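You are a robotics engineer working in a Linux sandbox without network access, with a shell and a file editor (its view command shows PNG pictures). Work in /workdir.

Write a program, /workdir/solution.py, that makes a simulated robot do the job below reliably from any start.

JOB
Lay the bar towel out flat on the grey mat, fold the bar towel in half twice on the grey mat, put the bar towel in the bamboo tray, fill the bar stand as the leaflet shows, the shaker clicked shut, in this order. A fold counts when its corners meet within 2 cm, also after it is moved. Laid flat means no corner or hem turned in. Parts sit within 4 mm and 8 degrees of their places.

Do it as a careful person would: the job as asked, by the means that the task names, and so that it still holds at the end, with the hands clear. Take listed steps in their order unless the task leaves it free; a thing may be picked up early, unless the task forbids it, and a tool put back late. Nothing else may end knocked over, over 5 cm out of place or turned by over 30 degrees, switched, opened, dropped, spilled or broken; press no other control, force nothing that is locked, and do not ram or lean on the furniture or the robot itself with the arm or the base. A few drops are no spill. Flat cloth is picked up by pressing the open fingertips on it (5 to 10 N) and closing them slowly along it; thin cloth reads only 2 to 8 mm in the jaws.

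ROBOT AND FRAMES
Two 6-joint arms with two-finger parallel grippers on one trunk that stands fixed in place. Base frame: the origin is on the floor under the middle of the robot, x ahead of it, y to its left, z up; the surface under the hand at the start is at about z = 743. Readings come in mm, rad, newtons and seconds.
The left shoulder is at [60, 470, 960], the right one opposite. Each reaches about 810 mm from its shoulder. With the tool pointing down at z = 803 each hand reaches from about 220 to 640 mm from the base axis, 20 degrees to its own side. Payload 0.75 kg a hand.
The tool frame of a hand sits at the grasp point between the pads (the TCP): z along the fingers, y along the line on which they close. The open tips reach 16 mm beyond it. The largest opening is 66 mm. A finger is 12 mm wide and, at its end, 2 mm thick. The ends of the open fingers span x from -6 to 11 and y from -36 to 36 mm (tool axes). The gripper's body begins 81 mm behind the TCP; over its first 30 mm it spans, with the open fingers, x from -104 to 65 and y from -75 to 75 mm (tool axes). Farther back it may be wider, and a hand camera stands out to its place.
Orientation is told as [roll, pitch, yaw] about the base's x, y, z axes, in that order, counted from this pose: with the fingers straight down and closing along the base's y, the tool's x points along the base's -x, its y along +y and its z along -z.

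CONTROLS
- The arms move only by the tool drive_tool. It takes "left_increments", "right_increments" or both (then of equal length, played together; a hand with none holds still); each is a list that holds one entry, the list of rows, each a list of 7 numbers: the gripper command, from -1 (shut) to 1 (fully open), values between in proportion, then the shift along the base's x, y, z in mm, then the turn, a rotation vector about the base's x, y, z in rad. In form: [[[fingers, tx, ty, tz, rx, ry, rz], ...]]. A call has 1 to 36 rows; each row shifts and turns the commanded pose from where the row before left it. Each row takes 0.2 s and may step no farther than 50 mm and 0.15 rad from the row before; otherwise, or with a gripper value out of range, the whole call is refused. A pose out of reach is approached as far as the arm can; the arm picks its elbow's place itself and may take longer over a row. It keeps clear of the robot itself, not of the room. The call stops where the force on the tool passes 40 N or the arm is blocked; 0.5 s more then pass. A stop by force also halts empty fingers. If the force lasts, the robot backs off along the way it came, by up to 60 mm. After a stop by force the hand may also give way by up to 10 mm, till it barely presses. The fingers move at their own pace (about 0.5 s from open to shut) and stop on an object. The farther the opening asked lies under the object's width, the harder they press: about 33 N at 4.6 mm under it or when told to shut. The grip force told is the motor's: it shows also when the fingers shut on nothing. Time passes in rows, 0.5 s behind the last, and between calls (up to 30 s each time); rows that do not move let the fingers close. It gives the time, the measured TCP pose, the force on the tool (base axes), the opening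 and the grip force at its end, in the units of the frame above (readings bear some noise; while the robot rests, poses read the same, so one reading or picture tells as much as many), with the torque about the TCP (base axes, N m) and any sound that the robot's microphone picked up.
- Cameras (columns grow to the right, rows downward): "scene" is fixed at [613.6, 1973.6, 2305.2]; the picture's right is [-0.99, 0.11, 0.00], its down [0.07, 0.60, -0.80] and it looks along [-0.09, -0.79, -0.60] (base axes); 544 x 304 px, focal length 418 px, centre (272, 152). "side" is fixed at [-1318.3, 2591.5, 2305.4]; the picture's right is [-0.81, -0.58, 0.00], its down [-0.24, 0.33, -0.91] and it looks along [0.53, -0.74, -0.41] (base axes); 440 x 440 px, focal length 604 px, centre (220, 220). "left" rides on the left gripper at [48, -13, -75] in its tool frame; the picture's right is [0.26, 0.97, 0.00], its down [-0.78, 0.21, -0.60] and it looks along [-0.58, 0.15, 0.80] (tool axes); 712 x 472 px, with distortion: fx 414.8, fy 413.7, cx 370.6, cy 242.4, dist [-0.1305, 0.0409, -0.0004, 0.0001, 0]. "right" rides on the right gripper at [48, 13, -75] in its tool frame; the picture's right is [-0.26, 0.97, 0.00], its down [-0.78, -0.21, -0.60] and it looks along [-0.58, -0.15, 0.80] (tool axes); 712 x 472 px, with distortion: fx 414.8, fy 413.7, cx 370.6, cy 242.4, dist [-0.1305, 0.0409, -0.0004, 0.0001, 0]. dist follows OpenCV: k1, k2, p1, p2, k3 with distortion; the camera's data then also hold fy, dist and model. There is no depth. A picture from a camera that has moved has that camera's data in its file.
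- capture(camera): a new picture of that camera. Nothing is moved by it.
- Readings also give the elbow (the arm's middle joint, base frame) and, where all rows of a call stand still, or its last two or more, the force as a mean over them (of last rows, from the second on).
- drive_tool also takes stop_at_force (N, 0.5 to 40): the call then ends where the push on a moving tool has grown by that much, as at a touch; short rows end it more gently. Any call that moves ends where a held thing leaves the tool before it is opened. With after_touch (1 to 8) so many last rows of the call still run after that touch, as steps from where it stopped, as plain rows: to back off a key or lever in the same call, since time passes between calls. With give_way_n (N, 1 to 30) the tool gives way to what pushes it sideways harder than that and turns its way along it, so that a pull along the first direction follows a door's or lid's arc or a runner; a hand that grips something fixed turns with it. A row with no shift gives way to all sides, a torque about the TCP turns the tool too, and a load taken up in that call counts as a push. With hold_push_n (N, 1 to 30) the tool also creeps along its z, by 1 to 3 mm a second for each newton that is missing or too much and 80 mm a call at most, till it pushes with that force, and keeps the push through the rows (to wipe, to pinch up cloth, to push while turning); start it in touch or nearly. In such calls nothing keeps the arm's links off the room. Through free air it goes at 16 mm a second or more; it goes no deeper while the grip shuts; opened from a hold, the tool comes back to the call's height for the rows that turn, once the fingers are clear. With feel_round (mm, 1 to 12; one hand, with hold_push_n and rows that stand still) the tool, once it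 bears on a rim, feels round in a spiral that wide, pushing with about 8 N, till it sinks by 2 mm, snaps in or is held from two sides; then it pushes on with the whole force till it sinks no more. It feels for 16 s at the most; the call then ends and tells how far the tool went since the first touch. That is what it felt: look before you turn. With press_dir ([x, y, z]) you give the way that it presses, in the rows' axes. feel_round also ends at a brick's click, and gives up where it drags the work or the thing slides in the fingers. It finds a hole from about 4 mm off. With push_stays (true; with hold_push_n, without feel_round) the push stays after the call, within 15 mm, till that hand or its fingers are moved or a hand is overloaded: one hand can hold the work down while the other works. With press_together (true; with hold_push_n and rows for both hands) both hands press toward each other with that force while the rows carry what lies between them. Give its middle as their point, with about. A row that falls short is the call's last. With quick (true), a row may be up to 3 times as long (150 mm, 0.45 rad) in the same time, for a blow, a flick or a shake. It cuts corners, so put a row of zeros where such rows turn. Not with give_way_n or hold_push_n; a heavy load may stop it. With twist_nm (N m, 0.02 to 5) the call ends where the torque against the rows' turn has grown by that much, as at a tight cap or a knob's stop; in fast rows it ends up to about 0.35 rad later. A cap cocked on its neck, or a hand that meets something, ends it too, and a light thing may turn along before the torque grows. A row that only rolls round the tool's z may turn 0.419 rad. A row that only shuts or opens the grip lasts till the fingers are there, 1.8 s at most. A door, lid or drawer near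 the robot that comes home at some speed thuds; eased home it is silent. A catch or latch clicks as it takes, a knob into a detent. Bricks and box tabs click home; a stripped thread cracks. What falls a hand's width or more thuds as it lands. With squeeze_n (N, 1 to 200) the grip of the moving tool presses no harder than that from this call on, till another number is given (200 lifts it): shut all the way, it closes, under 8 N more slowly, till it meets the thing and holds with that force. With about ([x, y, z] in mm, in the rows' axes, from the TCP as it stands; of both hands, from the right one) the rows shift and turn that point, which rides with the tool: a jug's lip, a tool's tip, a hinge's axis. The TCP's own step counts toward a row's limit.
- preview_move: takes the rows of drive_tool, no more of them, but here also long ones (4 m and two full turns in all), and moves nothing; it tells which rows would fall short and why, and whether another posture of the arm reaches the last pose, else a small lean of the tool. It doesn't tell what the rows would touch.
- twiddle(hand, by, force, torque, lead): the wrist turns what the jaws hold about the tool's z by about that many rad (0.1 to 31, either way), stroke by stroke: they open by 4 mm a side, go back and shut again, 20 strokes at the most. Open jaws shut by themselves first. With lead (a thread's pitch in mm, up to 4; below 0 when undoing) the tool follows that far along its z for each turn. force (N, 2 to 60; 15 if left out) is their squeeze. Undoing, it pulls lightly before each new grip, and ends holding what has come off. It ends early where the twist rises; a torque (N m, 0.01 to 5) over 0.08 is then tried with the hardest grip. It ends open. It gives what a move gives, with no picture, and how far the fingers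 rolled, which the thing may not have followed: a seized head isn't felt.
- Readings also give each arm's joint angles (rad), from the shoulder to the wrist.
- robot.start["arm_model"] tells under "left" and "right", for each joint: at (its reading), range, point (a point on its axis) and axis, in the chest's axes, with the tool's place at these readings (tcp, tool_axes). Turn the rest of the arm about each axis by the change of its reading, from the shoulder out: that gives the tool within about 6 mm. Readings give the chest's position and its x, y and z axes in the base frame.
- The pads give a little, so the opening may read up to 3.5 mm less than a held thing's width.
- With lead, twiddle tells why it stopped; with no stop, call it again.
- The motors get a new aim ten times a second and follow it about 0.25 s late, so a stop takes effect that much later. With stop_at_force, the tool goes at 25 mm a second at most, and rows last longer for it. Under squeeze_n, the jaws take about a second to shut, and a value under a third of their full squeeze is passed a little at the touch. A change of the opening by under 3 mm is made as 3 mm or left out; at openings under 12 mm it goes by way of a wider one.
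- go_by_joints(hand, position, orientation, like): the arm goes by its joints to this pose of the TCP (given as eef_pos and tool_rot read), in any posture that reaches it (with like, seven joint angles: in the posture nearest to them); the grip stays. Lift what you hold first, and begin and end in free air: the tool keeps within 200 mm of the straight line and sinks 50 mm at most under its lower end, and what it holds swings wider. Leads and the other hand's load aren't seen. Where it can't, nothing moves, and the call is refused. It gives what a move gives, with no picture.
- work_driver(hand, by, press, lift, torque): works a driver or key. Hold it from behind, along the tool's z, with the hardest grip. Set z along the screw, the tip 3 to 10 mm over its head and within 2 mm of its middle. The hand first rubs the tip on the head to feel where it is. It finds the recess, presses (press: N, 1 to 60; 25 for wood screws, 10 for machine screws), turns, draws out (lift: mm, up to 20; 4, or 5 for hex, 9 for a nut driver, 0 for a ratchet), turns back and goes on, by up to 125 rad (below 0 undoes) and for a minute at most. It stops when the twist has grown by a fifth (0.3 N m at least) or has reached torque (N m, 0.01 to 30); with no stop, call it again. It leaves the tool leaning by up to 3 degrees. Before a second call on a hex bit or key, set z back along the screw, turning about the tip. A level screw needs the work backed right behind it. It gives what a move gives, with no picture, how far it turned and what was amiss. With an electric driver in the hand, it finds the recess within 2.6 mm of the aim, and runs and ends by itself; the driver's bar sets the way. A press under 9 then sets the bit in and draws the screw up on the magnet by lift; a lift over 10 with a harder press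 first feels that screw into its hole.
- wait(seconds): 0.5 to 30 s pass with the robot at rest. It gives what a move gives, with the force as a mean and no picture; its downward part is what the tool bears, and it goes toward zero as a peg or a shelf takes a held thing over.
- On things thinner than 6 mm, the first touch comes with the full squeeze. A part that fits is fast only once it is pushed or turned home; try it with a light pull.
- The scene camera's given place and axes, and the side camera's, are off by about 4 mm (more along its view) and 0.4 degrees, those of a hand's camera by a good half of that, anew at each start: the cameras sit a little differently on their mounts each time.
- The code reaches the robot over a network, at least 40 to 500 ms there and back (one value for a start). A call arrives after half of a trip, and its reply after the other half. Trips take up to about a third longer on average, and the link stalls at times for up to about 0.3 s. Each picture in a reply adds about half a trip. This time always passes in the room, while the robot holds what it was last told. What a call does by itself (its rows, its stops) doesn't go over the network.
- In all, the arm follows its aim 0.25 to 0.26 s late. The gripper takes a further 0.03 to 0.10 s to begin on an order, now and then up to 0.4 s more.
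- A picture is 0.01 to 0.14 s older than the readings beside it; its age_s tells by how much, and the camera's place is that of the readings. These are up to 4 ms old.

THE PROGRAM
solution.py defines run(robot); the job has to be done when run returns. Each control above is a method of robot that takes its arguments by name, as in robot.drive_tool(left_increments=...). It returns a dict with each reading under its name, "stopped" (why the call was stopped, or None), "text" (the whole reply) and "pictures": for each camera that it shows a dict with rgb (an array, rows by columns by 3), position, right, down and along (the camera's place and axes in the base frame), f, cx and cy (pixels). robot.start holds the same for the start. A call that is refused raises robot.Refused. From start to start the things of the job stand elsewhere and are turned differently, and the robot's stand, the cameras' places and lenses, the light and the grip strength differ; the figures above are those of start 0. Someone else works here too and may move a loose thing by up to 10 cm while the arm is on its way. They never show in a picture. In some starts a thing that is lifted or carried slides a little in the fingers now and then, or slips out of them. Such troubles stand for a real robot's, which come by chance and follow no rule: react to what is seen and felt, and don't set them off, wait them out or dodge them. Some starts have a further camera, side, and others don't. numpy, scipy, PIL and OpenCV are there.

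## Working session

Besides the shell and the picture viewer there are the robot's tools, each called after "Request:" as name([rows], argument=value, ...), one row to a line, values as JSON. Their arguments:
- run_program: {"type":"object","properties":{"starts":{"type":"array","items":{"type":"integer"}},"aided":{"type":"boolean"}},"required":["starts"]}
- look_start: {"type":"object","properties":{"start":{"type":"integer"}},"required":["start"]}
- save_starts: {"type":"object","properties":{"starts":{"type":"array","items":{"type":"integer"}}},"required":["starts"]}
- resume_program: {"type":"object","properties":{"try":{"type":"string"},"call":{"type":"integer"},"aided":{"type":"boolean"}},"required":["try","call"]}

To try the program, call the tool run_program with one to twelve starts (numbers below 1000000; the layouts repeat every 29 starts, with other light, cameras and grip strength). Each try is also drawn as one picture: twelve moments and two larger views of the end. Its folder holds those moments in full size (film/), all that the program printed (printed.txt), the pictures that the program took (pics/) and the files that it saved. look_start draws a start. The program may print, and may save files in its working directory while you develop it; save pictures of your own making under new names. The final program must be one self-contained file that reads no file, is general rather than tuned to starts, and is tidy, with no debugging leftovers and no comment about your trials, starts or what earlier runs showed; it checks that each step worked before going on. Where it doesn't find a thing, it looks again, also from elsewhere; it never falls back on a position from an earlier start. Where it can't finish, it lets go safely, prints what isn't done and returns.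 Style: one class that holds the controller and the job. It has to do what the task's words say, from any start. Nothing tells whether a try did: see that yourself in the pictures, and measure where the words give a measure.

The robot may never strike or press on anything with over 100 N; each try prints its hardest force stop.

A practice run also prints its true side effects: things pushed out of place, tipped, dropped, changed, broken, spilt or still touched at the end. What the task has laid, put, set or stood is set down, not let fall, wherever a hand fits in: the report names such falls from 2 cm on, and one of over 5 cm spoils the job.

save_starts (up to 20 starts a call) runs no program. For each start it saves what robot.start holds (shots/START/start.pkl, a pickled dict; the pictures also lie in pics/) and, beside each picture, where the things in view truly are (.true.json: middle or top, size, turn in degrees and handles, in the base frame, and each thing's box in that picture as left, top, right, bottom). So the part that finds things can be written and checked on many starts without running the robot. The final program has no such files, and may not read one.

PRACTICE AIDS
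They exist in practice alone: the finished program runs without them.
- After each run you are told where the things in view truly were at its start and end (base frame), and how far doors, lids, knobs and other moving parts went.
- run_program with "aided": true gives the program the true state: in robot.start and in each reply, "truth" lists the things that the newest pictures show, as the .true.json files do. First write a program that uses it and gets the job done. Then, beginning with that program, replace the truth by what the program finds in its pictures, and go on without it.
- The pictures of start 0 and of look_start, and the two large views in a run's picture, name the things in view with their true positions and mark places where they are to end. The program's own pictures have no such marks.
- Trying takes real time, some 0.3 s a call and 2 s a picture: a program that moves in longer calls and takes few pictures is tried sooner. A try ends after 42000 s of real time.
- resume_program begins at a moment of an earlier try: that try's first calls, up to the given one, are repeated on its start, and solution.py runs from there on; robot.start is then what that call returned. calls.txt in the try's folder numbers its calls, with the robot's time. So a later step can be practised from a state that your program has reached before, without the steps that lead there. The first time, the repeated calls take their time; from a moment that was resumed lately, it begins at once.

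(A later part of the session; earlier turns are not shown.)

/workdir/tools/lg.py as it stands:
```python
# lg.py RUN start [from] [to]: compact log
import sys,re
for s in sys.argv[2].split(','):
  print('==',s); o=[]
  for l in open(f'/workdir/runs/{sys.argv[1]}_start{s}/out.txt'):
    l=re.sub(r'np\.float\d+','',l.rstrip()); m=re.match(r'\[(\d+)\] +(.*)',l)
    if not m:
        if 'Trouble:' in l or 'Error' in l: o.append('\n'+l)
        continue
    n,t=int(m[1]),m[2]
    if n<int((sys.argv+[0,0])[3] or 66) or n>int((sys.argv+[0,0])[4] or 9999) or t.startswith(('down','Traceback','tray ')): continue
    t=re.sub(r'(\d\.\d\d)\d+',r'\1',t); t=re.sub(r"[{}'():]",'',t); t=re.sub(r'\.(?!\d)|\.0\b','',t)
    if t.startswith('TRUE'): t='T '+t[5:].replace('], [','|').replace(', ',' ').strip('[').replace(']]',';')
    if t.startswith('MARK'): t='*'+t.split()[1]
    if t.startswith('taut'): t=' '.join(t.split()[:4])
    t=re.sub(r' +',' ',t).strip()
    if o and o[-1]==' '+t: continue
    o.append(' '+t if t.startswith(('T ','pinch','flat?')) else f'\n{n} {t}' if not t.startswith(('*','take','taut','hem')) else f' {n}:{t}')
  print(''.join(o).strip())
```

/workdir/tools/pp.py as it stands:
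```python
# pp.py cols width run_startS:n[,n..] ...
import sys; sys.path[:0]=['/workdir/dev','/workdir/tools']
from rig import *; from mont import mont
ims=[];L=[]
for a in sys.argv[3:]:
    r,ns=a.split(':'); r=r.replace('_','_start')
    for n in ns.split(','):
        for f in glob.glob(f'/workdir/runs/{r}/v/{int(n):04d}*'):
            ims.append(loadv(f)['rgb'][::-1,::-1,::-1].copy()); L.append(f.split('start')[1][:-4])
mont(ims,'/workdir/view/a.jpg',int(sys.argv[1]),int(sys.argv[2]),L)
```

```bash
cd /workdir && cat src/60_bar.py
```

```text
    # ------------------------------------------------------------------ filling the stand

    def room(self, points, skip=()):
        """How far points stay from the robot's beam, the tray's rim and the bar things, also while they rise."""
        gaps = [np.maximum(points[:, 0] - BEAM_X, points[:, 2] - BEAM_Z).min()]
        if self.tray is not None:
            beside = np.abs((np.abs((points - self.tray[0]) @ self.tray[1])[:, :2] - TRAY_HALF - 3).max(1)) - 3
            gaps.append(np.maximum(beside, points[:, 2] - TRAY_RIM_Z).min())
        if self.stand is not None:
            local = (points - self.stand[:3]) @ turn(self.stand[3] * UP)
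            gaps.append(np.c_[np.abs(local[:, :2]) - STAND_HALF, local[:, 2]].max(1).min())
        for name, foot in self.parts.items():
            if name not in skip:
                local = points - foot
                gaps.append((np.c_[local[:, 2], norm(local[:, :2])][:, None] - PROFILES[name]).max(2).min())
        return min(gaps)

    def seat(self, name):
        """Where a part's foot belongs."""
        if name in SITS_ON:
            top = self.parts[SITS_ON[name]] + PROFILES[SITS_ON[name]][-1, 0] * UP
        else:
            top = self.stand[:3] + HOLES[name][0] * compass(self.stand[3])
        return top - GRIPS[name][1] * UP

    def route(self, name, lean, first, last):
        """Poses that carry a part, clear of the others, from over its place to over its seat."""
        foot, seat = self.parts[name], self.seat(name)
        asides = wrap(last - self.outward("left", seat)), wrap(first - self.outward("left", foot))
        position, rotation = grip_pose(name, 0, 0, lean)
        shape = np.r_[hand_shape(grip_width(name)), (ring(-10, PROFILES[name][:, 1].max())[0] - position) @ rotation]
        level, stations = seat[2] + GRIPS[name][1] + 25, []
        for place, aside in zip(np.linspace(seat, foot, 20), np.linspace(*asides, 20)):
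            stations.append([place, self.outward("left", place) + aside])
            while self.room(placed(self.aloft("left", *grip_pose(name, at_height(place, level), stations[-1][1], lean)),
                                   shape), [name]) < 14:
                level += 10
            for station in stations[-2:]:
                station[0] = at_height(station[0], level)
        return [self.aloft("left", *grip_pose(name, place, heading, lean)) for place, heading in stations[::-1]]

    def plan_move(self, name, twist=None):
        """The lean and the two headings of a grip that best clears the other parts; it may have to turn the part."""
        hand = hand_shape(min(grip_width(name) + 16, FULL_OPENING))
        shaker = ["tin", "dome", "cap"] if name in SITS_ON else [name]

        def merit(place, heading, lean, skip):
            pose = grip_pose(name, place, heading, lean)
            postures = [self.reach("left", raised(pose, rise)) for rise in (-10, 30, 70)]
            if any(joints is None or abs(joints[5]) > 2.8 for joints in postures) or np.ptp(postures, axis=0).max() > 1:
                return -np.inf
            room, stretch = self.room(placed(pose, hand), skip), norm(placed(pose, -200 * UP) - self.shoulder("left"))
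            return (min(room, 14) + min(room, 30) / 8 - max(stretch - 560, 0) / 10
                    - wrap(heading - self.outward("left", place)) ** 2 / 2)

        plans = []
        headings = np.radians(np.arange(0, 360, 10))
        for lean in np.arange(0.0, 0.75, 0.1):
            taking = np.array([merit(self.parts[name], heading - (twist or 0), lean, [name]) for heading in headings])
            for i, heading in enumerate(headings):
                first = taking.argmax() if twist is None else i
                total = taking[first] + merit(self.seat(name), heading, lean, shaker) - 8 * lean
                plans.append((total, lean, headings[first] - (twist or 0), heading))
        total, *plan = max(plans)
        self.say('plan', name, total, np.degrees(plan))  #DBG
        if total == -np.inf:
            raise Trouble(f"the {name} cannot be brought to its place")
        return plan

    def look_over(self, place, heading, lean):
        """A picture from the empty left hand, over a place and higher than all the parts."""
        self.opening["left"] = FULL_OPENING
        self.swing({"left": self.aloft("left", at_height(place, OVER_BAR_Z), attitude(heading, lean))})
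        return self.look("left")

    def look_down_at(self, target, heading, lean):
        return self.look_over(target - (30 + (OVER_BAR_Z - target[2]) * np.tan(lean)) * compass(heading), heading, lean)

    def check_part(self, name, view):
        foot, quality = self.fit_part([view], name, self.parts[name])
        self.say('check', name, foot - self.parts[name], quality, self.off(name, foot), self.tr(name).get('tilt'))  #DBG
        if quality < GOOD_FIT:
            raise Trouble(f"the {name} is not where it should be")
        self.parts[name] = foot

    def check_stand(self, name, heading, lean):
        """Find the stand's exact place, with the hand held as it will work at a part's seat. Tells the view."""
        for aside, lean in ((0, lean), (1.2, 0.1), (-1.2, 0.1)):
            view = self.look_down_at(at_height(self.seat(name), STAND_Z), heading + aside, lean)
            stand, quality = self.fit_stand([view], self.stand)
            self.say('stand', (stand - self.stand) * [1, 1, 1, 100], stand[2], quality)  #DBG
            if quality > GOOD_FIT:
                break
        else:
            raise Trouble("the stand is not where it was")
        for seated in self.seated:
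            self.parts[seated] = self.parts[seated] + (stand - self.stand)[:3]
        self.stand = stand
        return view

    def label_turn(self):
        """Look at the bottle from all round. Tells how far to turn it for its label to face the stand's front."""
        headings = self.outward("left", self.parts["bottle"]) + np.array([-2.3, -0.9, 0.9, 2.3])
        views = [self.look_over(self.parts["bottle"] - 150 * compass(heading), heading, 0.25) for heading in headings]
        self.say('label', np.degrees(wrap(self.see_label(views) - self.mat_yaw - np.radians(self.tr('bottle')['yaw'] - 90))))  #DBG
        return wrap(self.stand[3] - np.pi / 2 - self.see_label(views))

    def levers(self, point):
        """How a point of the left tool moves with each joint."""
        position, rotation, points, axes = self.chain("left", self.joints("left"))
        return np.cross(axes, position + rotation @ point - points)

    def lower(self, point, target, gate, least):
        """Lower a point of the left tool toward a target till something bears it, or it is at the least height.

        Waist and wrist, which have little play, keep it over the target, with most care at the height of the gate.
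        Tells the height that is left.
        """
        for _ in range(40):
            miss = target - placed(self.pose("left"), point)
            self.say('   lower', -miss, 0, self.force('left'))  #DBG
            if self.force("left")[2] > TOUCH_FORCE or -miss[2] < least + 1:
                break
            drop = np.clip((-miss[2] - gate) / 3, 3.5, 10)
            if 0 < -miss[2] - gate < 7 and norm(miss[:2]) > 0.9:
                drop = 1.5
            joints = self.reach("left", raised(self.pose("left"), -drop), self.joints("left"))
            if joints is None:
                raise Trouble("the left hand is at the end of its reach")
            joints += np.linalg.pinv(self.levers(point)[:, :2].T * [1, 0, 0, 0, 1, 0]) @ (0.7 * miss[:2])
            if self.follow({"left": [joints]}):
                raise Trouble("the left hand was stopped on its way down")
        return -miss[2]

    def holds_part(self):
        return self.gap("left") > self.opening["left"] + 2

    def take_part(self, name, heading, lean):
        """Grip a part after a last look at it, and note its pose in the tool frame."""
        self.check_part(name, self.look_down_at(self.parts[name] + GRIPS[name][0] / 2 * UP, heading, lean))
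        foot, height = self.parts[name], GRIPS[name][0]
        position, rotation = grip_pose(name, foot, heading, lean)
        self.opening["left"] = grip_width(name) + 16
        self.glide({"left": [self.aloft("left", at_height(position, OVER_BAR_Z), rotation), (position + 35 * UP, rotation)]}, 20)
        if self.lower(PAD, foot + height * UP, 0, 0) > 6:
            raise Trouble(f"the fingers did not get down to the {name}")
        self.set_fingers(["left"], grip_width(name) - 10, 5)
        self.say('grip', self.gap('left'), grip_width(name))  #DBG
        if abs(self.gap("left") - grip_width(name)) > 5:
            raise Trouble(f"the fingers missed the {name}")
        position, rotation = self.pose("left")
        foot = (foot - position) @ rotation
        self.held = foot - [0, (foot + height * rotation[2])[1], 0], rotation.T

    def carry_part(self, name, poses):
        """Lift a part gently, and lead it through poses."""
        for path, step in ((poses[:1], 10), (poses[1:], 25)):
            if self.glide({"left": path}, step) or not self.holds_part():
                raise Trouble(f"the {name} slipped or was stopped on its way")

    def press(self, point, force):
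        """Press straight down with a point of the left tool, and let up again."""
        joints, bend = self.joints("left"), -force * self.levers(point)[:, 2] / 1000 * JOINT_GIVE
        slack = np.clip(self.slack["left"] + bend / JOINT_PLAY, -1, 1) - self.slack["left"]
        self.drive({"left": increments([self.aim_of("left", joints + part * bend, self.slack["left"] + part * slack)
                                        for part in (0, 0.25, 0.5, 0.75, 1, 1, 1, 1, 0.5, 0)])})
        self.say('press', force, placed(self.pose('left'), point) - placed(self.true_pose('left', joints), point), self.now['left_contact_force'], self.clicks, self.now['stopped'])  #DBG

    def click_home(self, point):
        """Press ever harder with a point of the left tool till a click is heard. Tells whether it was."""
        for force in (10, 17, 23, 28, 33):
            if not self.clicks:
                self.press(point, force)
        return self.clicks > 0

    def close_cap(self, heading, lean):
        """Press the cap home with the shut fingertips, as it would slide in a grip."""
        top, rotation, tip = self.parts["cap"] + PROFILES["cap"][-1, 0] * UP, attitude(heading, lean), lowest_tip(lean)
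        self.set_fingers(["left"], 0, 3)
        self.glide({"left": [(top + 20 * UP - rotation @ tip, rotation)]}, 10)
        done = abs(self.lower(tip, top, 0, -10)) < 7 and self.click_home(tip)
        self.clear_hand()
        if not done:
            raise Trouble("the cap does not click shut")

    def set_down(self, name, place, depth, rotation):
        """Lower a held part, upright, to a place at some depth under a rim. Tells the height that is left."""
        self.glide({"left": [(place + (depth + 32) * UP - rotation @ self.held[0], rotation)]}, 15)
        self.fit_held(name, place)
        if name != "cap":
            rotation = turn(np.cross(rotation @ self.held[1][:, 2], UP)) @ rotation
        self.glide({"left": [(place + (depth + 20) * UP - rotation @ self.held[0], rotation)]}, 15)
        return self.lower(self.held[0], place, depth, -12)

    def insert(self, name, rotation):
        """Set a held part into its seat; where it meets the rim, lift it and try a little aside."""
        depth, self.clicks = GRIPS[name][1], 0
        for n, aside in enumerate(((0, 0), (0, 0), (-2, 0), (2, 0), (0, 2), (0, -2))):
            place = self.seat(name) + at_height(rotation[:, :2] @ aside, 0)
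            height = self.set_down(name, place, depth, rotation)
            self.say('height', n, height, self.clicks)  #DBG
            if not self.holds_part():
                break
            if height < 6 and (name != "dome" or self.click_home(self.held[0])):
                return
        raise Trouble(f"the {name} did not go into its place")

    def put_back(self, name, route):
        nearest = np.argmin([norm((pose[0] - self.pose("left")[0])[:2]) for pose in route])
        if nearest:
            self.carry_part(name, route[nearest::-1])
        self.set_down(name, self.parts[name], 0, route[0][1])

    def move_part(self, name):
        """Bring a part to its seat, and see that it is there. If it does not go in, it is put back."""
        lean, first, last = self.plan_move(name, self.label_turn() if name == "bottle" else None)
        view = self.check_stand(name, last, lean)
        if name in SITS_ON:
            self.check_part(SITS_ON[name], view)
        self.take_part(name, first, lean)
        self.mark('held' + name)  #DBG
        route = self.route(name, lean, first, last)
        try:
            self.carry_part(name, route)
            self.insert(name, attitude(last, lean))
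        except Trouble:
            if self.holds_part():
                self.put_back(name, route)
            raise
        self.release_part()
        self.parts[name] = self.seat(name)
        if name in HOLES:
            self.check_part(name, self.check_stand(name, last, lean))
            if norm((self.parts[name] - self.seat(name))[:2]) > 10:
                raise Trouble(f"the {name} does not sit in its hole")
        elif not self.clicks:
            self.close_cap(last, lean)
        self.seated.append(name)

    def clear_hand(self):
        """Raise the left hand over all the parts."""
        position, rotation = self.pose("left")
        if position[2] < OVER_BAR_Z - 10:
            self.glide({"left": [self.aloft("left", at_height(position, OVER_BAR_Z), rotation)]}, 15)

    def release_part(self):
        self.set_fingers(["left"], min(self.gap("left") + 16 + 10 * (not self.holds_part()), FULL_OPENING), 4)
        self.clear_hand()
        self.swing({"right": self.resting_pose("right")})

    def fill_stand(self):
        for _ in range(8):
            missing = self.survey_bar()
            try:
                for name in list(GRIPS)[len(self.seated):]:
                    if name in missing or "stand" in missing:
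                        raise Trouble(f"the {' and the '.join(missing)} cannot be found")
                    self.move_part(name)
                return
            except Trouble as trouble:
                self.say('Trouble:', trouble, self.now['stopped'], self.pose('left')[0])  #DBG
                reason = trouble
                self.release_part()
        raise reason
```

```bash
cd /workdir && cat src/50_bar_vision.py; cat tools/build.py
```

```text
    # ------------------------------------------------------------------ seeing the bar parts

    def fingers_in(self, view):
        """The pixels of a view that its own hand's fingers hide."""
        if view["gap"] > FULL_OPENING - 2:
            return self.finger_shadow[view["hand"]]
        shape, mask = hand_shape(view["gap"]), np.zeros(view["rgb"].shape[:2], np.uint8)
        for side in (1, -1):
            finger = shape[(shape[:, 2] > -56) & (side * shape[:, 1] > 0)]
            cv2.fillConvexPoly(mask, cv2.convexHull(project(view, placed(view["tool"], finger)).astype(np.int32)), 1)
        return grow(mask, 4)

    def see_edges(self, view):
        """Add to a view its colour gradients, and how clearly an edge runs through each pixel (as a double angle)."""
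        if "slopes" not in view:
            image = cv2.GaussianBlur(np.log(view["rgb"].astype(np.float32) + 25), (0, 0), 1.0)
            dx, dy = view["slopes"] = [cv2.Sobel(image, -1, *order) / 8 for order in ((1, 0), (0, 1))]
            tensor = np.dstack([(dx * dx - dy * dy).sum(2), 2 * (dx * dy).sum(2), (dx * dx + dy * dy).sum(2)])
            tensor = cv2.GaussianBlur(tensor, (0, 0), 0.8)
            gold = np.clip((-0.22 - magenta(view["rgb"])) / 0.12, 0, 1)
            dark = np.clip((0.55 - view["rgb"].max(2) / np.percentile(view["rgb"].max(2), 65)) / 0.15, 0, 1)
            clear = ~self.fingers_in(view)
            view["cues"] = (np.dstack([tensor[..., :2] / (tensor[..., 2:] + 0.0025), gold, dark, clear])
                            * clear[..., None]).astype(np.float32)
        return view

    @staticmethod
    def traced(view, points, tangents):
        """Pixels and normals of edge points."""
        pixels = project(view, points)
        return pixels, unit(project(view, points + 0.2 * tangents) - pixels)[:, ::-1] * [-1, 1]

    def likeness(self, views, name, profile, feet):
        """How well the views agree that a round shape stands at each place of a small patch."""
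        middle = feet.mean(0)
        total, weight = 0.0, 0.7
        for view in views:
            if in_picture(view, project(view, middle + profile[-1, 0] / 2 * UP), -20):
                points, tangents = silhouette(profile, view["eye"] - middle)
                angles = 2 * bearing(self.traced(view, points + middle, tangents)[1].T)
                core = np.linspace(0, profile[-1, 0] * UP, 8)
                pixels = project(view, feet[:, None] + np.r_[core, points]).astype(np.float32)
                inner, cues = np.split(cv2.remap(self.see_edges(view)["cues"], pixels, None, cv2.INTER_LINEAR), [8], 1)
                gold, dark = inner[..., 2].mean(1), inner[..., 3].mean(1)
                tone = {"bottle": dark - gold, "muddler": 0.5 - gold, "hole": 0.5 - gold}.get(name, gold)
                seen = cues[..., 4].mean(1)
                total += (cues[..., 0] * np.cos(angles) + cues[..., 1] * np.sin(angles)).mean(1) + 0.25 * tone * seen
                weight += seen
        return np.broadcast_to(total / weight, len(feet))

    def likeness_map(self, views, name, profile, grid):
        tiles = [np.split(band, band.shape[1] // 20, axis=1) for band in np.split(grid, len(grid) // 20)]
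        return np.block([[self.likeness(views, name, profile, tile.reshape(-1, 3)).reshape(20, 20) for tile in band]
                         for band in tiles])

    def in_sight(self, eye, points, ignore):
        """Whether points are hidden neither by the stand's top nor by a part."""
        crossing = eye + (points - eye) * (self.stand[2] - eye[2]) / (points[:, 2:] - eye[2])
        aside = (np.abs((crossing - self.stand[:3]) @ turn(self.stand[3] * UP))[:, :2] > STAND_HALF).any(1)
        seen = aside | (points[:, 2] > self.stand[2] - 6)
        for name, foot in self.parts.items():
            if name not in ignore:
                seen &= ~hidden_by(PROFILES[name], eye - foot, points - foot)
        return seen

    def fit_edges(self, views, model, values, freedom, ignore=(), enough=20):
        """Adjust the values of a model, which tells its edge points for a view, till they lie on the views' edges.

        Tells the values and the share of points that met an edge.
        """
        first = values = np.array(values, float)
        for reach in (7.0, 3.0, 1.5):
            found = []
            for view in views:
                points, tangents, place = model(view, values)
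                spots = place(values, points)
                pixels, normals = self.traced(view, spots, place(values, points + tangents) - spots)
                keep = in_picture(view, pixels) & (sample(self.see_edges(view)["cues"][..., 4], pixels) > 0.9)
                keep &= self.in_sight(view["eye"], spots, ignore)
                if keep.sum() < 8:
                    continue
                pixels, normals, scale = pixels[keep], normals[keep], view["f"] / norm(spots[keep] - view["eye"])
                steps = np.linspace(-1, 1, 61)
                probes = (pixels[:, None] + (reach * scale + 1)[:, None, None] * steps[:, None] * normals[:, None])
                dx, dy = (cv2.remap(slope, probes.astype(np.float32), None, cv2.INTER_CUBIC) for slope in view["slopes"])
                nx, ny = normals.T[..., None, None]
                strength = (norm(dx * nx + dy * ny) - norm(dy * nx - dx * ny)) * (1 - 0.4 * steps ** 2)
                hits = probes[np.arange(len(probes)), strength.argmax(1)]
                found.append((view, points[keep], hits, normals, np.clip(strength.max(1) / 0.05, 0, 1), 0.5 + 0.4 * scale))
            if not found:
                return first, 0.0

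            def misses(values):
                return np.concatenate([((project(view, place(values, points)) - hits) * normals).sum(1) / blur
                                       for view, points, hits, normals, _, blur in found])

            trust = np.concatenate([entry[4] for entry in found])
            values = least_squares(lambda v: np.r_[trust * soften(misses(v), reach / 2), (v - first) / freedom], values).x
        return values, (trust * (np.abs(misses(values)) < 1.3)).sum() / max(len(trust), enough)

    def fit_part(self, views, name, foot, rise=0.05):
        """The exact place of an upright part that stands near foot, and how well it fits there."""
        def model(view, foot):
            return *silhouette(PROFILES[name], view["eye"] - foot), np.add

        return self.fit_edges(views, model, foot, [20, 20, rise], [name])

    def side_view(self, place):
        """A picture of a place from the right hand, shifted so that it agrees with the left one about the stand."""
        station = self.mat + [40, -20, 190]
        self.swing({"right": self.aloft("right", station, attitude(bearing(place - station), 0.45))})
        view = self.look("right")
        stand, quality = self.fit_stand([view], self.stand)
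        shift = place - stand[:3] - turn((stand - self.stand)[3] * UP) @ (place - self.stand[:3])
        self.say('side', shift, quality)  #DBG
        return dict(view, eye=view["eye"] + shift) if quality > GOOD_FIT else view

    def fit_held(self, name, place):
        """See from two sides how a part has shifted and tipped in the fingers, and note its pose in the tool frame."""
        views, grip = [self.side_view(place), self.look("left")], GRIPS[name][0] * UP
        tool, pivots = self.pose("left"), np.array([[0, 1, 0], np.cross([0, 1, 0], self.held[1][:, 2])])

        def pose(values):
            rotation = turn(values[3:] @ pivots) @ self.held[1]
            return placed(self.held, grip) + values[:3] - rotation @ grip, rotation

        def model(view, values):
            foot, rotation = pose(values)
            eye = ((view["eye"] - tool[0]) @ tool[1] - foot) @ rotation
            return *silhouette(PROFILES[name], eye), lambda values, points: placed(tool, placed(pose(values), points))

        near, far = (self.fit_edges(views, model, np.zeros(5), freedom, [name])
                     for freedom in np.outer([1, 4], [1, 0.4, 0.7, 0.015, 0.006]))
        self.held = pose(far[0] if far[1] > near[1] + 0.06 else near[0])
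        self.say('held', near[0] * [1, 1, 1, 57, 57], near[1], far[0] * [1, 1, 1, 57, 57], far[1], self.off(name, placed(tool, placed(self.held, PROFILES[name][-1, 0] / 2 * UP)) - PROFILES[name][-1, 0] / 2 * UP), 57 * (tool[1] @ self.held[1])[:2, 2], self.tr(name).get('tilt'))  #DBG

    def fit_stand(self, views, stand):
        """The exact x, y, z and yaw of the stand's top, and how well it fits there."""
        pieces = [(ring(0, radius)[0] + [along, 0, 0], ring(0, radius)[1]) for along, radius in HOLES.values()]
        corners = np.array([[1, 1, 0], [1, -1, 0], [-1, -1, 0], [-1, 1, 0]]) * [*STAND_HALF, 0]
        pieces += [(np.linspace(a, b, 14)[1:-1], np.tile(unit(b - a), (12, 1))) for a, b in zip(corners, np.roll(corners, 1, 0))]

        def place(values, points):
            return points @ turn(-values[3] * UP) + values[:3]

        return self.fit_edges(views, lambda *_: (*map(np.concatenate, zip(*pieces)), place), stand, [20, 20, 1, 0.2],
                              enough=80)

    def search_stand(self, views, grid):
        """Find the stand by its holes and by the parts that are in them."""
        maps = [self.likeness_map(views, name, PROFILES[name], grid + (STAND_Z - TABLE_Z - GRIPS[name][1]) * UP)
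                if name in self.seated else self.likeness_map(views, "hole", np.array([[STAND_Z - TABLE_Z, radius]]), grid)
                for name, (_, radius) in HOLES.items()]
        yaws = np.radians(np.arange(0, 360, 2))
        votes = np.array([sum(ndimage.shift(likeness, -along / 3 * compass(yaw)[:2], order=1)
                              for likeness, (along, _) in zip(maps, HOLES.values())) for yaw in yaws])
        best = np.unravel_index(votes.argmax(), votes.shape)
        self.stand = np.r_[grid[best[1:]][:2], STAND_Z, yaws[best[0]]]
        for name in self.seated:
            self.parts[name] = self.seat(name)

    def search_bar(self, views):
        """Find the stand and the loose parts anywhere beside the mat. Tells the names of what was not found."""
        x, y = np.mgrid[150:810:3, 60:720:3]
        grid = np.dstack([x, y + self.mat[1], np.full(x.shape, TABLE_Z)])
        self.search_stand(views, grid)
        free = (np.abs((grid - self.stand[:3]) @ turn(self.stand[3] * UP))[..., :2] > STAND_HALF + 5).any(2)
        loose = [name for name in GRIPS if name not in self.seated]
        maps = {name: self.likeness_map(views, name, PROFILES[name], grid) for name in loose}
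        while maps:
            name = max(maps, key=lambda name: (maps[name] * free).max())
            self.parts[name] = grid[np.unravel_index((maps.pop(name) * free).argmax(), free.shape)]
            free &= norm(grid - self.parts[name]) > PROFILES[name][:, 1].max() + 12
        quality = {}
        self.stand, quality["stand"] = self.fit_stand(views, self.stand)
        for name in loose:
            fits = [self.fit_part(views, name, self.parts[name])]
            if name == loose[0] and fits[0][1] < GOOD_FIT + 0.15:
                fits.append(self.fit_part(views, name, self.seat(name), 3))
            self.parts[name], quality[name] = max(fits, key=lambda fit: fit[1])
        self.say('bar', {n: round(100 * q) for n, q in quality.items()})  #DBG
        return [name for name in quality if quality[name] < GOOD_FIT]

    def survey_bar(self):
        """Look at the bar things from several sides, and from more if need be. Tells the names of what is missing."""
        views = []
        self.swing({"right": self.resting_pose("right")})
        for stations in (((380, 360, 0.9), (380, 430, -0.6), (540, 380, 0.0), (450, 330, -1.3)),
                         ((560, 540, 0.4), (300, 560, 1.4), (290, 300, -1.8), (540, 200, -0.5))):
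            views += [self.look_at("left", np.array([x, self.mat[1] + y, STAND_Z]), heading, 440) for x, y, heading in stations]
            missing = self.search_bar(views)
            if not missing:
                break
        return missing

    def see_label(self, views):
        """The heading of the bottle's label, a patch that is bluer than the glass below it."""
        out = compass(np.radians(np.arange(360)))
        total, weight = np.zeros((2, 360)), 0.02
        for view in views:
            foot = self.fit_part([view], "bottle", self.parts["bottle"])[0]
            points = foot + 15.5 * out + np.r_[8:23:2, 30:45:2][:, None, None] * UP
            pixels = project(view, points)
            blue = sample(np.log((view["rgb"][..., 2] + 10.0) / (view["rgb"][..., 0] + 10.0)), pixels)
            seen = np.maximum((unit((view["eye"] - foot) * [1, 1, 0]) * out).sum(1) - 0.4, 0)
            seen *= sample(view["cues"][..., 4], pixels).min(0) * self.in_sight(view["eye"], points[8], ["bottle"])
            contrast = blue[8:].mean(0) - blue[:8].mean(0)
            total += seen * np.array([contrast, ndimage.gaussian_filter1d(contrast, 4, order=1, mode="wrap")])
            weight += seen
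        contrast, slope = total / weight
        sides = np.roll(slope, LABEL_DEGREES // 2) - np.roll(slope, -(LABEL_DEGREES // 2))
        return np.radians((ndimage.uniform_filter1d(contrast, LABEL_DEGREES, mode="wrap") + 3 * sides).argmax())
import glob,sys,re
s=''.join(open(f).read() for f in sorted(glob.glob('/workdir/src/*.py')))
s=s.replace('        #INIT\n','')
open('/workdir/dev/job.py','w').write(s)
if len(sys.argv)>1:
    s=re.sub(r'(?m)^.*#DBG\n','',s)
    open(sys.argv[1],'w').write(s)
```

```bash
cd /workdir && cat tools/f2.py; python3 tools/f2.py 'runs/06[678]_*'; cat tools/ed.py; python3 tools/lg.py 068 60 100
```

```text
# f2.py GLOB..: corner offsets at the fold stages
import sys,re,glob,numpy as np
def D(C): return int(round(np.linalg.norm(C[:,None]-C,axis=2).max()))
def P(v): return '%+d,%+d'%tuple(np.round(v[:2]))
for d in sorted(sum((glob.glob(f'/workdir/runs/{g}') for g in sys.argv[1:]),[])):
    o=[]; key=None
    for l in open(d+'/out.txt'):
        m=re.match(r'\[(\d+)\] +(.*)',l)
        if not m: continue
        t=m[2]; a=t.split()
        if a[0]=='TRUE':
            C=np.array(eval(t[5:t.index(']]')+2]),float)
            if key: 
                K=C[I]  # near left, near right, far left, far right
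                if key in('f1','held'): o.append(f"{key} L{P(K[2]-K[0])} R{P(K[3]-K[1])}")
                else: o.append(f"{key} {P((K[1]+K[3]-K[0]-K[2])/2)} d{D(K)}")
            key=None
        if a[:2]==['MARK','flat']:
            I=[(C@[w,s,0]).argmax() for w in(-1,1) for s in(1,-1)]; o.append('\n'+d.split('runs/')[1].replace('_start','_')+':'+m[1])
        if a[0]=='MARK' and a[1] in('f1','f2','tray'): key=a[1]
        if a[0]=='held': key='held'; o.append('(%d %d %s)'%(float(a[1]),float(a[2]),a[3]))
        if a[0]=='DONE': o.append('DONE')
        if t.startswith('Trouble (towel)'): o.append('FAIL '+t[17:50])
    print(*o,end='')
print()

class F:
    def __init__(s,p): s.p='/workdir/src/'+p; s.s=open(s.p).read()
    def rep(s,a,b,new):
        i=s.s.index(a); j=s.s.index(b,i+1) if b else len(s.s); s.s=s.s[:i]+new+s.s[j:]; return s.save()
    def sub(s,a,new):
        assert a in s.s,a
        s.s=s.s.replace(a,new); return s.save()
    def save(s): open(s.p,'w').write(s.s); return s
== 60
pinch right 2.7 106:taut 337.43 340 False 109:*laid
112 RECT [261 368] 7 T 107 167 1|-159 169 2|-159 -200 14|93 -210 1; 0.95 760 flat? [84, -26, 78, 81] 16 120:hem 1 left 16 pinch left 2 127:hem 1 right 16 pinch right 2 136:taut 337.5 340 False 139:*laid
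142 RECT [271 370] 8 T -153 169 1|122 166 9|115 -211 1|-156 -202 1; 0.99 752 flat? [69, 79, 78, 80] 5 150:*flat pinch left 2.4, right 2 159:*f1 T -17 165 4|-14 157 9|-26 -215 2|-54 -203 1; 0.48 762
165 beside 1.7 [-7.9 26.7 2.8] T -18 163 3|-15 155 9|-25 -215 1|-56 -205 1; 0.33 849
168 slid [ 3 -4.4 -60 ] T -18 163 3|-15 155 9|-25 -215 1|-59 -201 1; 0.32 849
176 RECT [129 274] 6 T -20 161 3|-10 141 7|-31 -226 2|-53 -201 1; 0.48 787
176 held 58.27 41.23 3.7 T -20 161 3|-10 141 7|-31 -226 2|-53 -201 1; 0.48 787
181 RECT [129 147] 10 T -26 3 2|-11 -21 7|-13 -389 35|-31 -363 31; 0.47 813
181 left end [-68.1 -45.3 1 ] 0.01 T -26 3 2|-11 -21 7|-13 -389 35|-31 -363 31; 0.47 813
182 flipped [-1.3 0.8 21.6] 3.7 T -26 3 3|-11 -20 8|-22 -7 59|-49 -64 40; 0.26 805 185:*f2
188 RECT [133 195] 23 T -26 3 1|-10 -20 1|-18 19 3|-44 -13 14; 0.28 770
188 Trouble towel the corners of the folded towel do not meet
194 File "solutionpy", line 7, in main
job.Trouble: the corners of the folded towel do not meet 194:*end
```

```bash
cd /workdir && python3 tools/f2.py '06[678]_*'; ls runs/068_start60/v | tr '\n' ' ' | tail -c 600
```

```text
l 0045_right.pkl 0047_right.pkl 0049_right.pkl 0051_right.pkl 0053_right.pkl 0056_left.pkl 0058_left.pkl 0060_left.pkl 0062_left.pkl 0064_right.pkl 0066_left.pkl 0067_right.pkl 0069_right.pkl 0071_right.pkl 0083_left.pkl 0085_left.pkl 0097_right.pkl 0099_right.pkl 0111_left.pkl 0112_right.pkl 0114_left.pkl 0116_right.pkl 0118_left.pkl 0120_right.pkl 0122_left.pkl 0129_right.pkl 0141_left.pkl 0142_right.pkl 0144_left.pkl 0146_right.pkl 0148_left.pkl 0150_right.pkl 0160_right.pkl 0165_right.pkl 0168_right.pkl 0175_left.pkl 0177_right.pkl 0180_left.pkl 0183_right.pkl 0187_left.pkl 0188_right.pkl Traceback (most recent call last):
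  File "/workdir/tools/f2.py", line 14, in <module>
    K=C[I]  # near left, near right, far left, far right
        ^
NameError: name 'I' is not defined
```

```bash
cd /workdir && python3 tools/f2.py '06[78]_*'; python3 tools/pp.py 3 520 068_60:142,146,150,160,165,168
```

```text
067_29:121 f1 L+0,-6 R-3,-3 (79 29 2.8) held L+0,-6 R-3,-3 f2 -2,+10 d17 tray -4,+8 d14 DONE
067_30:121 f1 L+9,-1 R+2,-3 (79 31 2.2) held L+9,-1 R+2,-3 f2 -1,+6 d10 tray -2,+4 d8 DONE
067_32:121 f1 L+2,-2 R-6,-1 (76 40 2.1) held L+2,-2 R-6,-1 f2 -4,+4 d10 tray +16,-17 d60 FAIL the corners of the folded towel d
067_33:130 f1 L+1,-4 R-2,-1 (79 36 2.1) held L+1,-4 R-2,-1 f2 -4,+8 d16 tray -2,+2 d6 DONEFAIL the towel does not lie flatFAIL the towel does not lie flatFAIL the towel does not lie flatFAIL the towel does not lie flat
067_43:176 f1 L-14,-3 R+1,+1 (79 25 2.4) held L-14,-3 R+1,+1 f2 -22,-19 d62 tray -20,-16 d58 DONE
067_44:160 f1 L+11,-24 R-11,-14 (71 35 3.6) held L+11,-24 R-11,-14 f2 -38,-38 d157 FAIL the corners of the folded towel d
068_45:127 f1 L+2,-1 R-1,+1 (63 36 1.9) held L+0,-2 R+0,+3 f2 -4,+7 d10 tray -5,+8 d10 DONE
068_46:120 f1 L+3,+4 R+0,+1 (67 36 2.2) held L+1,+1 R+1,-1 f2 -8,+10 d14 tray -8,+11 d14 DONE
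068_47:120 f1 L+2,+4 R+1,+1 (65 39 2.0) held L+1,+1 R+0,+2 f2 -6,+7 d11 tray -6,+10 d12 DONE
068_48:120 f1 L+1,-3 R+2,-2 (65 38 2.0) held L+1,-4 R+3,+0 f2 -2,+10 d16 tray -4,+8 d12 DONE
068_60:150 f1 L+3,-8 R+28,-12 (58 41 3.7) held L+10,-20 R+22,-25 f2 -13,+12 d43 FAIL the corners of the folded towel dFAIL the towel does not lie flat
068_64:120 f1 L+2,-2 R+0,+1 (65 44 2.3) held L-2,-4 R+2,+5 f2 -2,+14 d19 tray -2,+10 d13 DONE
068_65:120 f1 L+1,-2 R+0,-3 (66 38 2.2) held L+0,-3 R+2,-4 f2 -4,+14 d18 tray +0,+8 d10 DONE
068_66:146 f1 L+2,-3 R-1,-4 (66 35 2.1) held L+1,-4 R-2,-2 f2 -12,+12 d21 tray -10,+11 d17 DONEFAIL the towel does not lie flat
```

View /workdir/view/a.jpg

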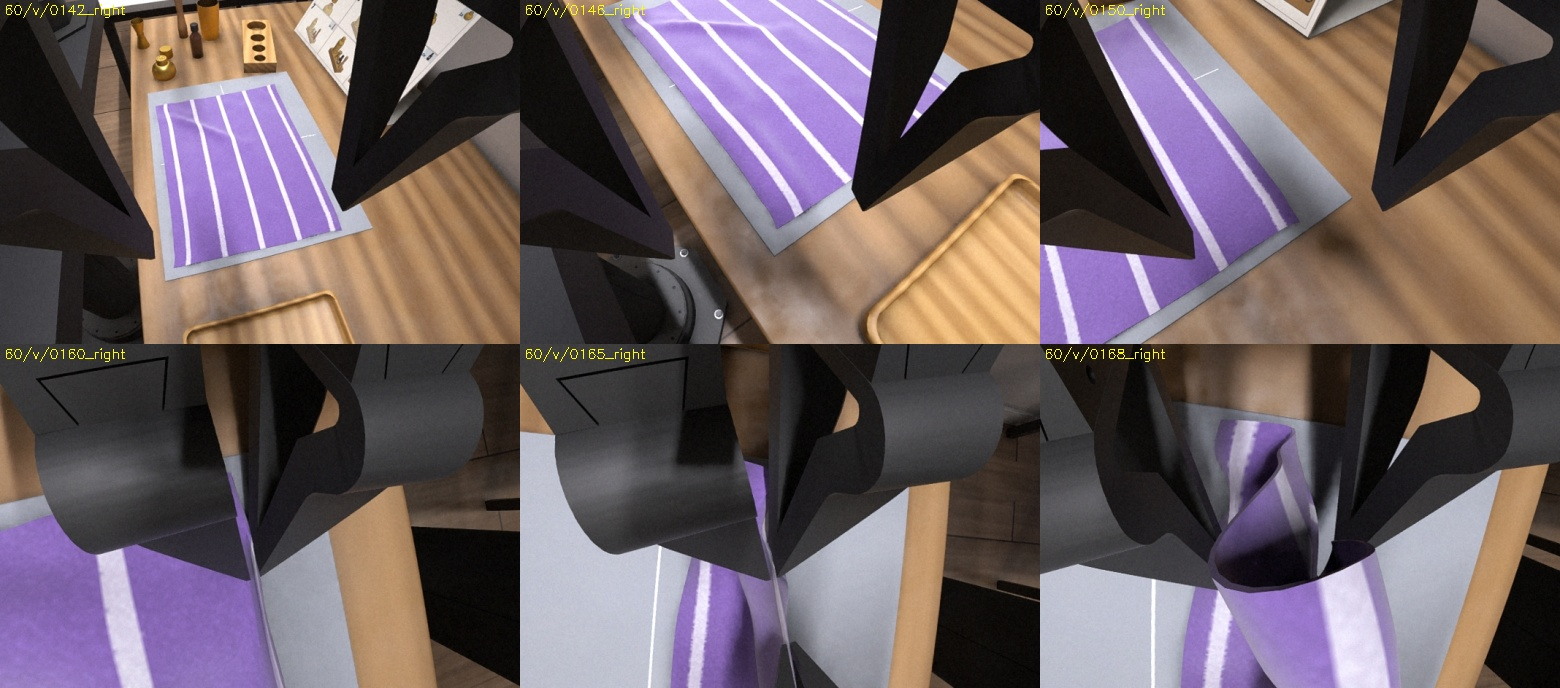

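```bash
cd /workdir && ls runs/068_start64/v | tr '\n' ' ' | tail -c 400; ls runs/067_start44/v | tr '\n' ' ' | tail -c 300; python3 tools/pp.py 4 390 068_64:112,130,135,138 067_44:152,170,175,178 068_66:138,156,161,164; sed -n '/^15[0-9] /p' runs/068_start60/moves.txt | cut -c1-260;  sed -n '/^12[0-9] /p' runs/068_start64/moves.txt | cut -c1-260
```

```text
kl 0067_right.pkl 0069_right.pkl 0071_right.pkl 0083_left.pkl 0085_left.pkl 0097_right.pkl 0099_right.pkl 0111_left.pkl 0112_right.pkl 0114_left.pkl 0116_right.pkl 0118_left.pkl 0120_right.pkl 0129_right.pkl 0135_right.pkl 0138_right.pkl 0145_left.pkl 0147_right.pkl 0150_left.pkl 0153_right.pkl 0157_left.pkl 0158_right.pkl 0161_right.pkl 0163_right.pkl 0173_right.pkl 0175_right.pkl 0177_right.pkl _left.pkl 0113_right.pkl 0115_left.pkl 0117_right.pkl 0119_left.pkl 0121_right.pkl 0123_left.pkl 0132_left.pkl 0139_right.pkl 0151_left.pkl 0152_right.pkl 0154_left.pkl 0156_right.pkl 0158_left.pkl 0160_right.pkl 0181_left.pkl 0183_right.pkl 0186_left.pkl 0189_right.pkl 0193_left.pkl 0194_right.pkl 151 drive_tool {} t 243.4 real 4 ('l', 30, [442.1, 168.3, 825.3], [5.7, -4.4, -0.7], 52.0) ('r', 30, [443.2, -170.8, 826.0], [4.8, 2.5, -1.9], 52.0)  
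152 drive_tool {} t 244.6 real 1 ('l', 2, [441.4, 167.6, 773.9], [1.2, -1.0, 1.7], 52.0) ('r', 2, [441.6, -174.0, 772.1], [-3.2, -1.2, 2.4], 52.0)  
153 drive_tool {} t 245.3 real 1 ('l', 1, [440.4, 168.4, 762.3], [1.3, -0.8, 1.3], 52.0) ('r', 1, [443.1, -170.4, 762.2], [-3.9, -1.2, 2.6], 52.0)  
154 drive_tool {'hold_push_n': 5.5, 'press_dir': [0, 0, -1]} t 249.5 real 14 ('l', 10, [439.9, 169.5, 759.8], [-0.8, 0.6, 4.1], 11.9) ('r', 10, [445.1, -167.2, 760.7], [1.1, -0.5, 0.2], 9.9) stopped in row 8 (left hand): the held thing left the tool; the comma
155 drive_tool {} t 252.1 real 10 ('l', 3, [440.1, 169.5, 759.9], [0.7, 0.9, 3.3], 2.4) ('r', 3, [444.4, -167.0, 760.4], [-1.1, 0.7, 2.7], 2.0)  
156 drive_tool {} t 253.1 real 4 ('l', 2, [436.2, 171.5, 776.0], [1.4, -1.4, -2.6], 2.4) ('r', 2, [443.5, -167.0, 778.7], [4.2, 3.6, -2.7], 2.0)  
157 drive_tool {} t 258.5 real 18 ('l', 24, [321.9, 169.1, 767.4], [3.9, -4.7, -1.9], 2.4) ('r', 24, [320.9, -171.1, 762.0], [2.8, 1.5, 4.8], 2.0)  
158 drive_tool {} t 260.2 real 7 ('l', 2, [318.9, 170.8, 766.4], [1.8, -0.7, -2.1], 19.7)  
159 drive_tool {} t 261.8 real 6 ('l', 5, [316.9, 172.0, 831.7], [-0.7, 1.1, -3.0], 65.6)  
121 drive_tool {} t 229.2 real 4 ('l', 28, [420.1, 169.7, 828.0], [4.3, -3.9, -1.6], 51.5) ('r', 28, [417.3, -167.9, 814.8], [3.6, 1.5, -2.7], 51.8)  
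122 drive_tool {} t 230.4 real 1 ('l', 2, [419.0, 169.6, 774.5], [0.5, -2.1, 0.4], 51.5) ('r', 2, [416.9, -169.2, 765.7], [-2.9, -2.3, 2.0], 51.8)  
123 drive_tool {} t 231.4 real 1 ('l', 1, [420.1, 172.1, 763.8], [0.9, -1.3, 2.4], 51.5) ('r', 1, [414.1, -168.8, 754.0], [-2.5, -3.2, 2.9], 51.8)  
124 drive_tool {'hold_push_n': 5.5, 'press_dir': [0, 0, -1]} t 239.8 real 31 ('l', 10, [418.6, 171.2, 761.6], [-0.2, -1.2, 9.2], 3.5) ('r', 10, [416.6, -166.2, 752.1], [0.7, 1.7, 7.8], 4.8)  
125 drive_tool {} t 241.4 real 6 ('l', 2, [413.7, 177.0, 774.6], [0.4, -1.4, -2.8], 2.8) ('r', 2, [411.1, -170.1, 763.7], [1.1, 1.3, -3.3], 2.1)  
126 drive_tool {} t 247.0 real 21 ('l', 24, [311.5, 166.2, 767.2], [3.7, -3.0, -2.0], 2.8) ('r', 24, [294.8, -175.0, 755.1], [1.0, -0.1, 2.1], 2.1)  
127 drive_tool {} t 253.0 real 26 ('l', 2, [309.8, 165.9, 766.7], [3.2, -2.9, -2.0], 19.8)  
128 drive_tool {} t 254.7 real 7 ('l', 5, [309.2, 166.7, 833.6], [0.3, -0.8, -3.7], 66.0)  
```

View /workdir/view/a.jpg

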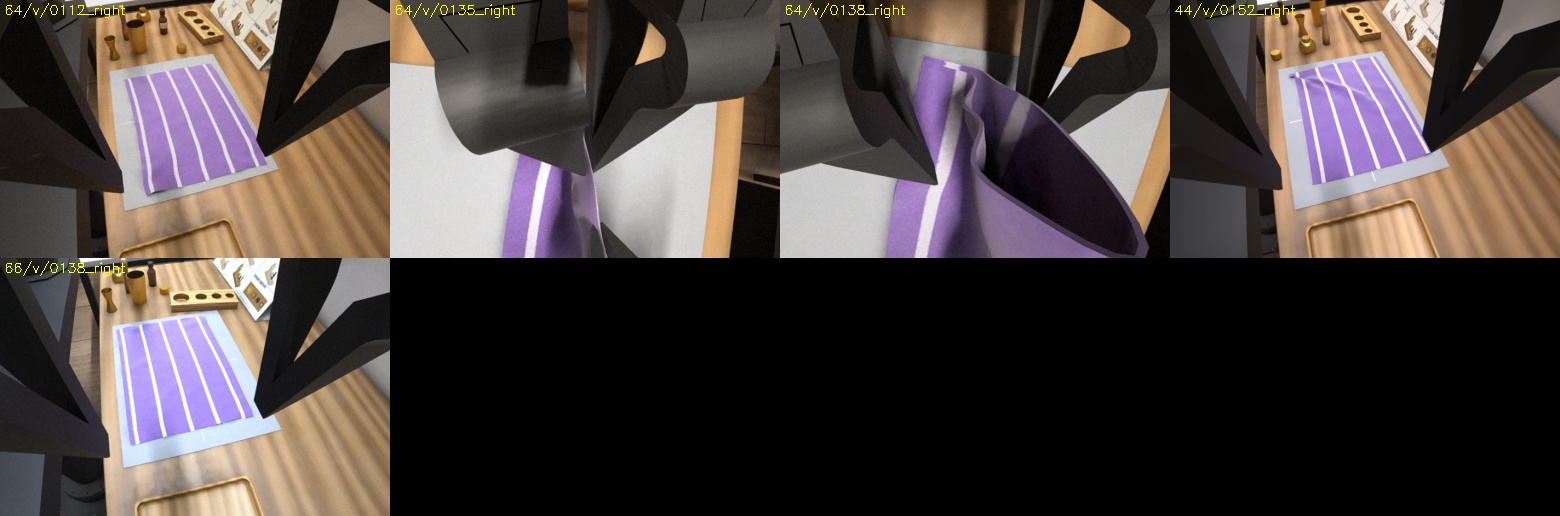

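```bash
cd /workdir && python3 tools/pp.py 3 520 068_60:175,180,187 067_44:181,186 068_64:145; for r in 068_start64 068_start65 068_start66 067_start44 067_start43; do grep -A1 -E 'MARK (f1)' runs/$r/out.txt | tail -1; grep -B2 -E 'MARK (flat)' runs/$r/out.txt | head -2;  done;  sed -n '/^16[1-9] /p' runs/067_start44/moves.txt | cut -c1-260
```

```text
[129]    TRUE [[24, 164, 2], [22, 166, 1], [19, -210, 3], [19, -209, 5]] 0.49 763.0 
[112]    TRUE [[143, 170, 1], [-129, 167, 1], [-121, -203, 1], [149, -203, 1]] 0.99 753.0 
[120] flat? [85, 63, 80, 83] 6.0
[129]    TRUE [[24, 164, 9], [23, 166, 2], [17, -209, 1], [17, -212, 3]] 0.51 762.0 
[112]    TRUE [[137, 170, 7], [-136, 168, 1], [-127, -203, 1], [144, -205, 1]] 1.0 753.0 
[120] flat? [84, 71, 82, 84] 7.0
[157]    TRUE [[-14, 191, 2], [-16, 194, 1], [-21, -180, 1], [-22, -184, 4]] 0.5 763.0 
[138]    TRUE [[120, 196, 1], [-155, 201, 1], [-152, -173, 3], [119, -177, 2]] 0.98 748.0 
[146] flat? [83, 85, 82, 78] 2.0
[182] RECT [127. 279.] 11.0
[152]    TRUE [[-141, 181, 3], [135, 198, 1], [150, -175, 1], [-125, -180, 1]] 0.98 756.0 
[160] flat? [-22, 84, 85, 68] 8.0
[198] RECT [137. 290.] 12.0
[168]    TRUE [[117, 170, 5], [-153, 184, 2], [-164, -187, 1], [110, -201, 1]] 0.99 753.0 
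[176] flat? [86, 85, 80, 85] 6.0
161 drive_tool {} t 286.6 real 4 ('l', 28, [408.5, 89.0, 828.2], [5.9, -6.2, -0.8], 52.0) ('r', 28, [410.9, -238.5, 815.5], [3.6, 1.7, -2.6], 52.0)  
162 drive_tool {} t 287.6 real 1 ('l', 2, [410.1, 92.0, 778.3], [1.0, -1.1, 1.4], 52.0) ('r', 2, [404.8, -239.9, 761.5], [-2.8, -2.1, 2.1], 52.0)  
163 drive_tool {} t 288.4 real 1 ('l', 1, [408.8, 92.5, 764.5], [0.2, -1.1, 2.2], 52.0) ('r', 1, [405.2, -237.9, 751.3], [-3.6, -1.5, 2.3], 52.0)  
164 drive_tool {'hold_push_n': 5.5, 'press_dir': [0, 0, -1]} t 292.8 real 18 ('l', 10, [409.4, 91.3, 762.4], [-0.4, 0.1, 6.6], 2.3) ('r', 10, [409.8, -235.0, 749.4], [-2.4, -1.2, 8.0], 2.3)  
165 drive_tool {} t 293.8 real 4 ('l', 2, [403.8, 95.8, 766.8], [3.2, -4.5, -2.4], 2.3) ('r', 2, [405.2, -235.8, 764.1], [2.8, 3.7, -2.8], 2.3)  
166 drive_tool {} t 299.4 real 22 ('l', 25, [315.4, 82.0, 787.6], [3.9, -4.9, -1.8], 2.3) ('r', 25, [283.3, -244.3, 754.2], [3.4, -0.3, 4.0], 2.3)  
167 drive_tool {} t 300.9 real 6 ('l', 2, [314.0, 82.7, 787.0], [3.1, -3.7, -2.8], 20.3)  
168 drive_tool {} t 302.4 real 6 ('l', 5, [312.9, 82.0, 853.3], [0.2, 0.1, -3.4], 65.8)  
169 drive_tool {} t 305.1 real 11 ('r', 9, [366.9, -235.4, 829.1], [-3.3, -1.2, 0.0], 2.3)  
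```

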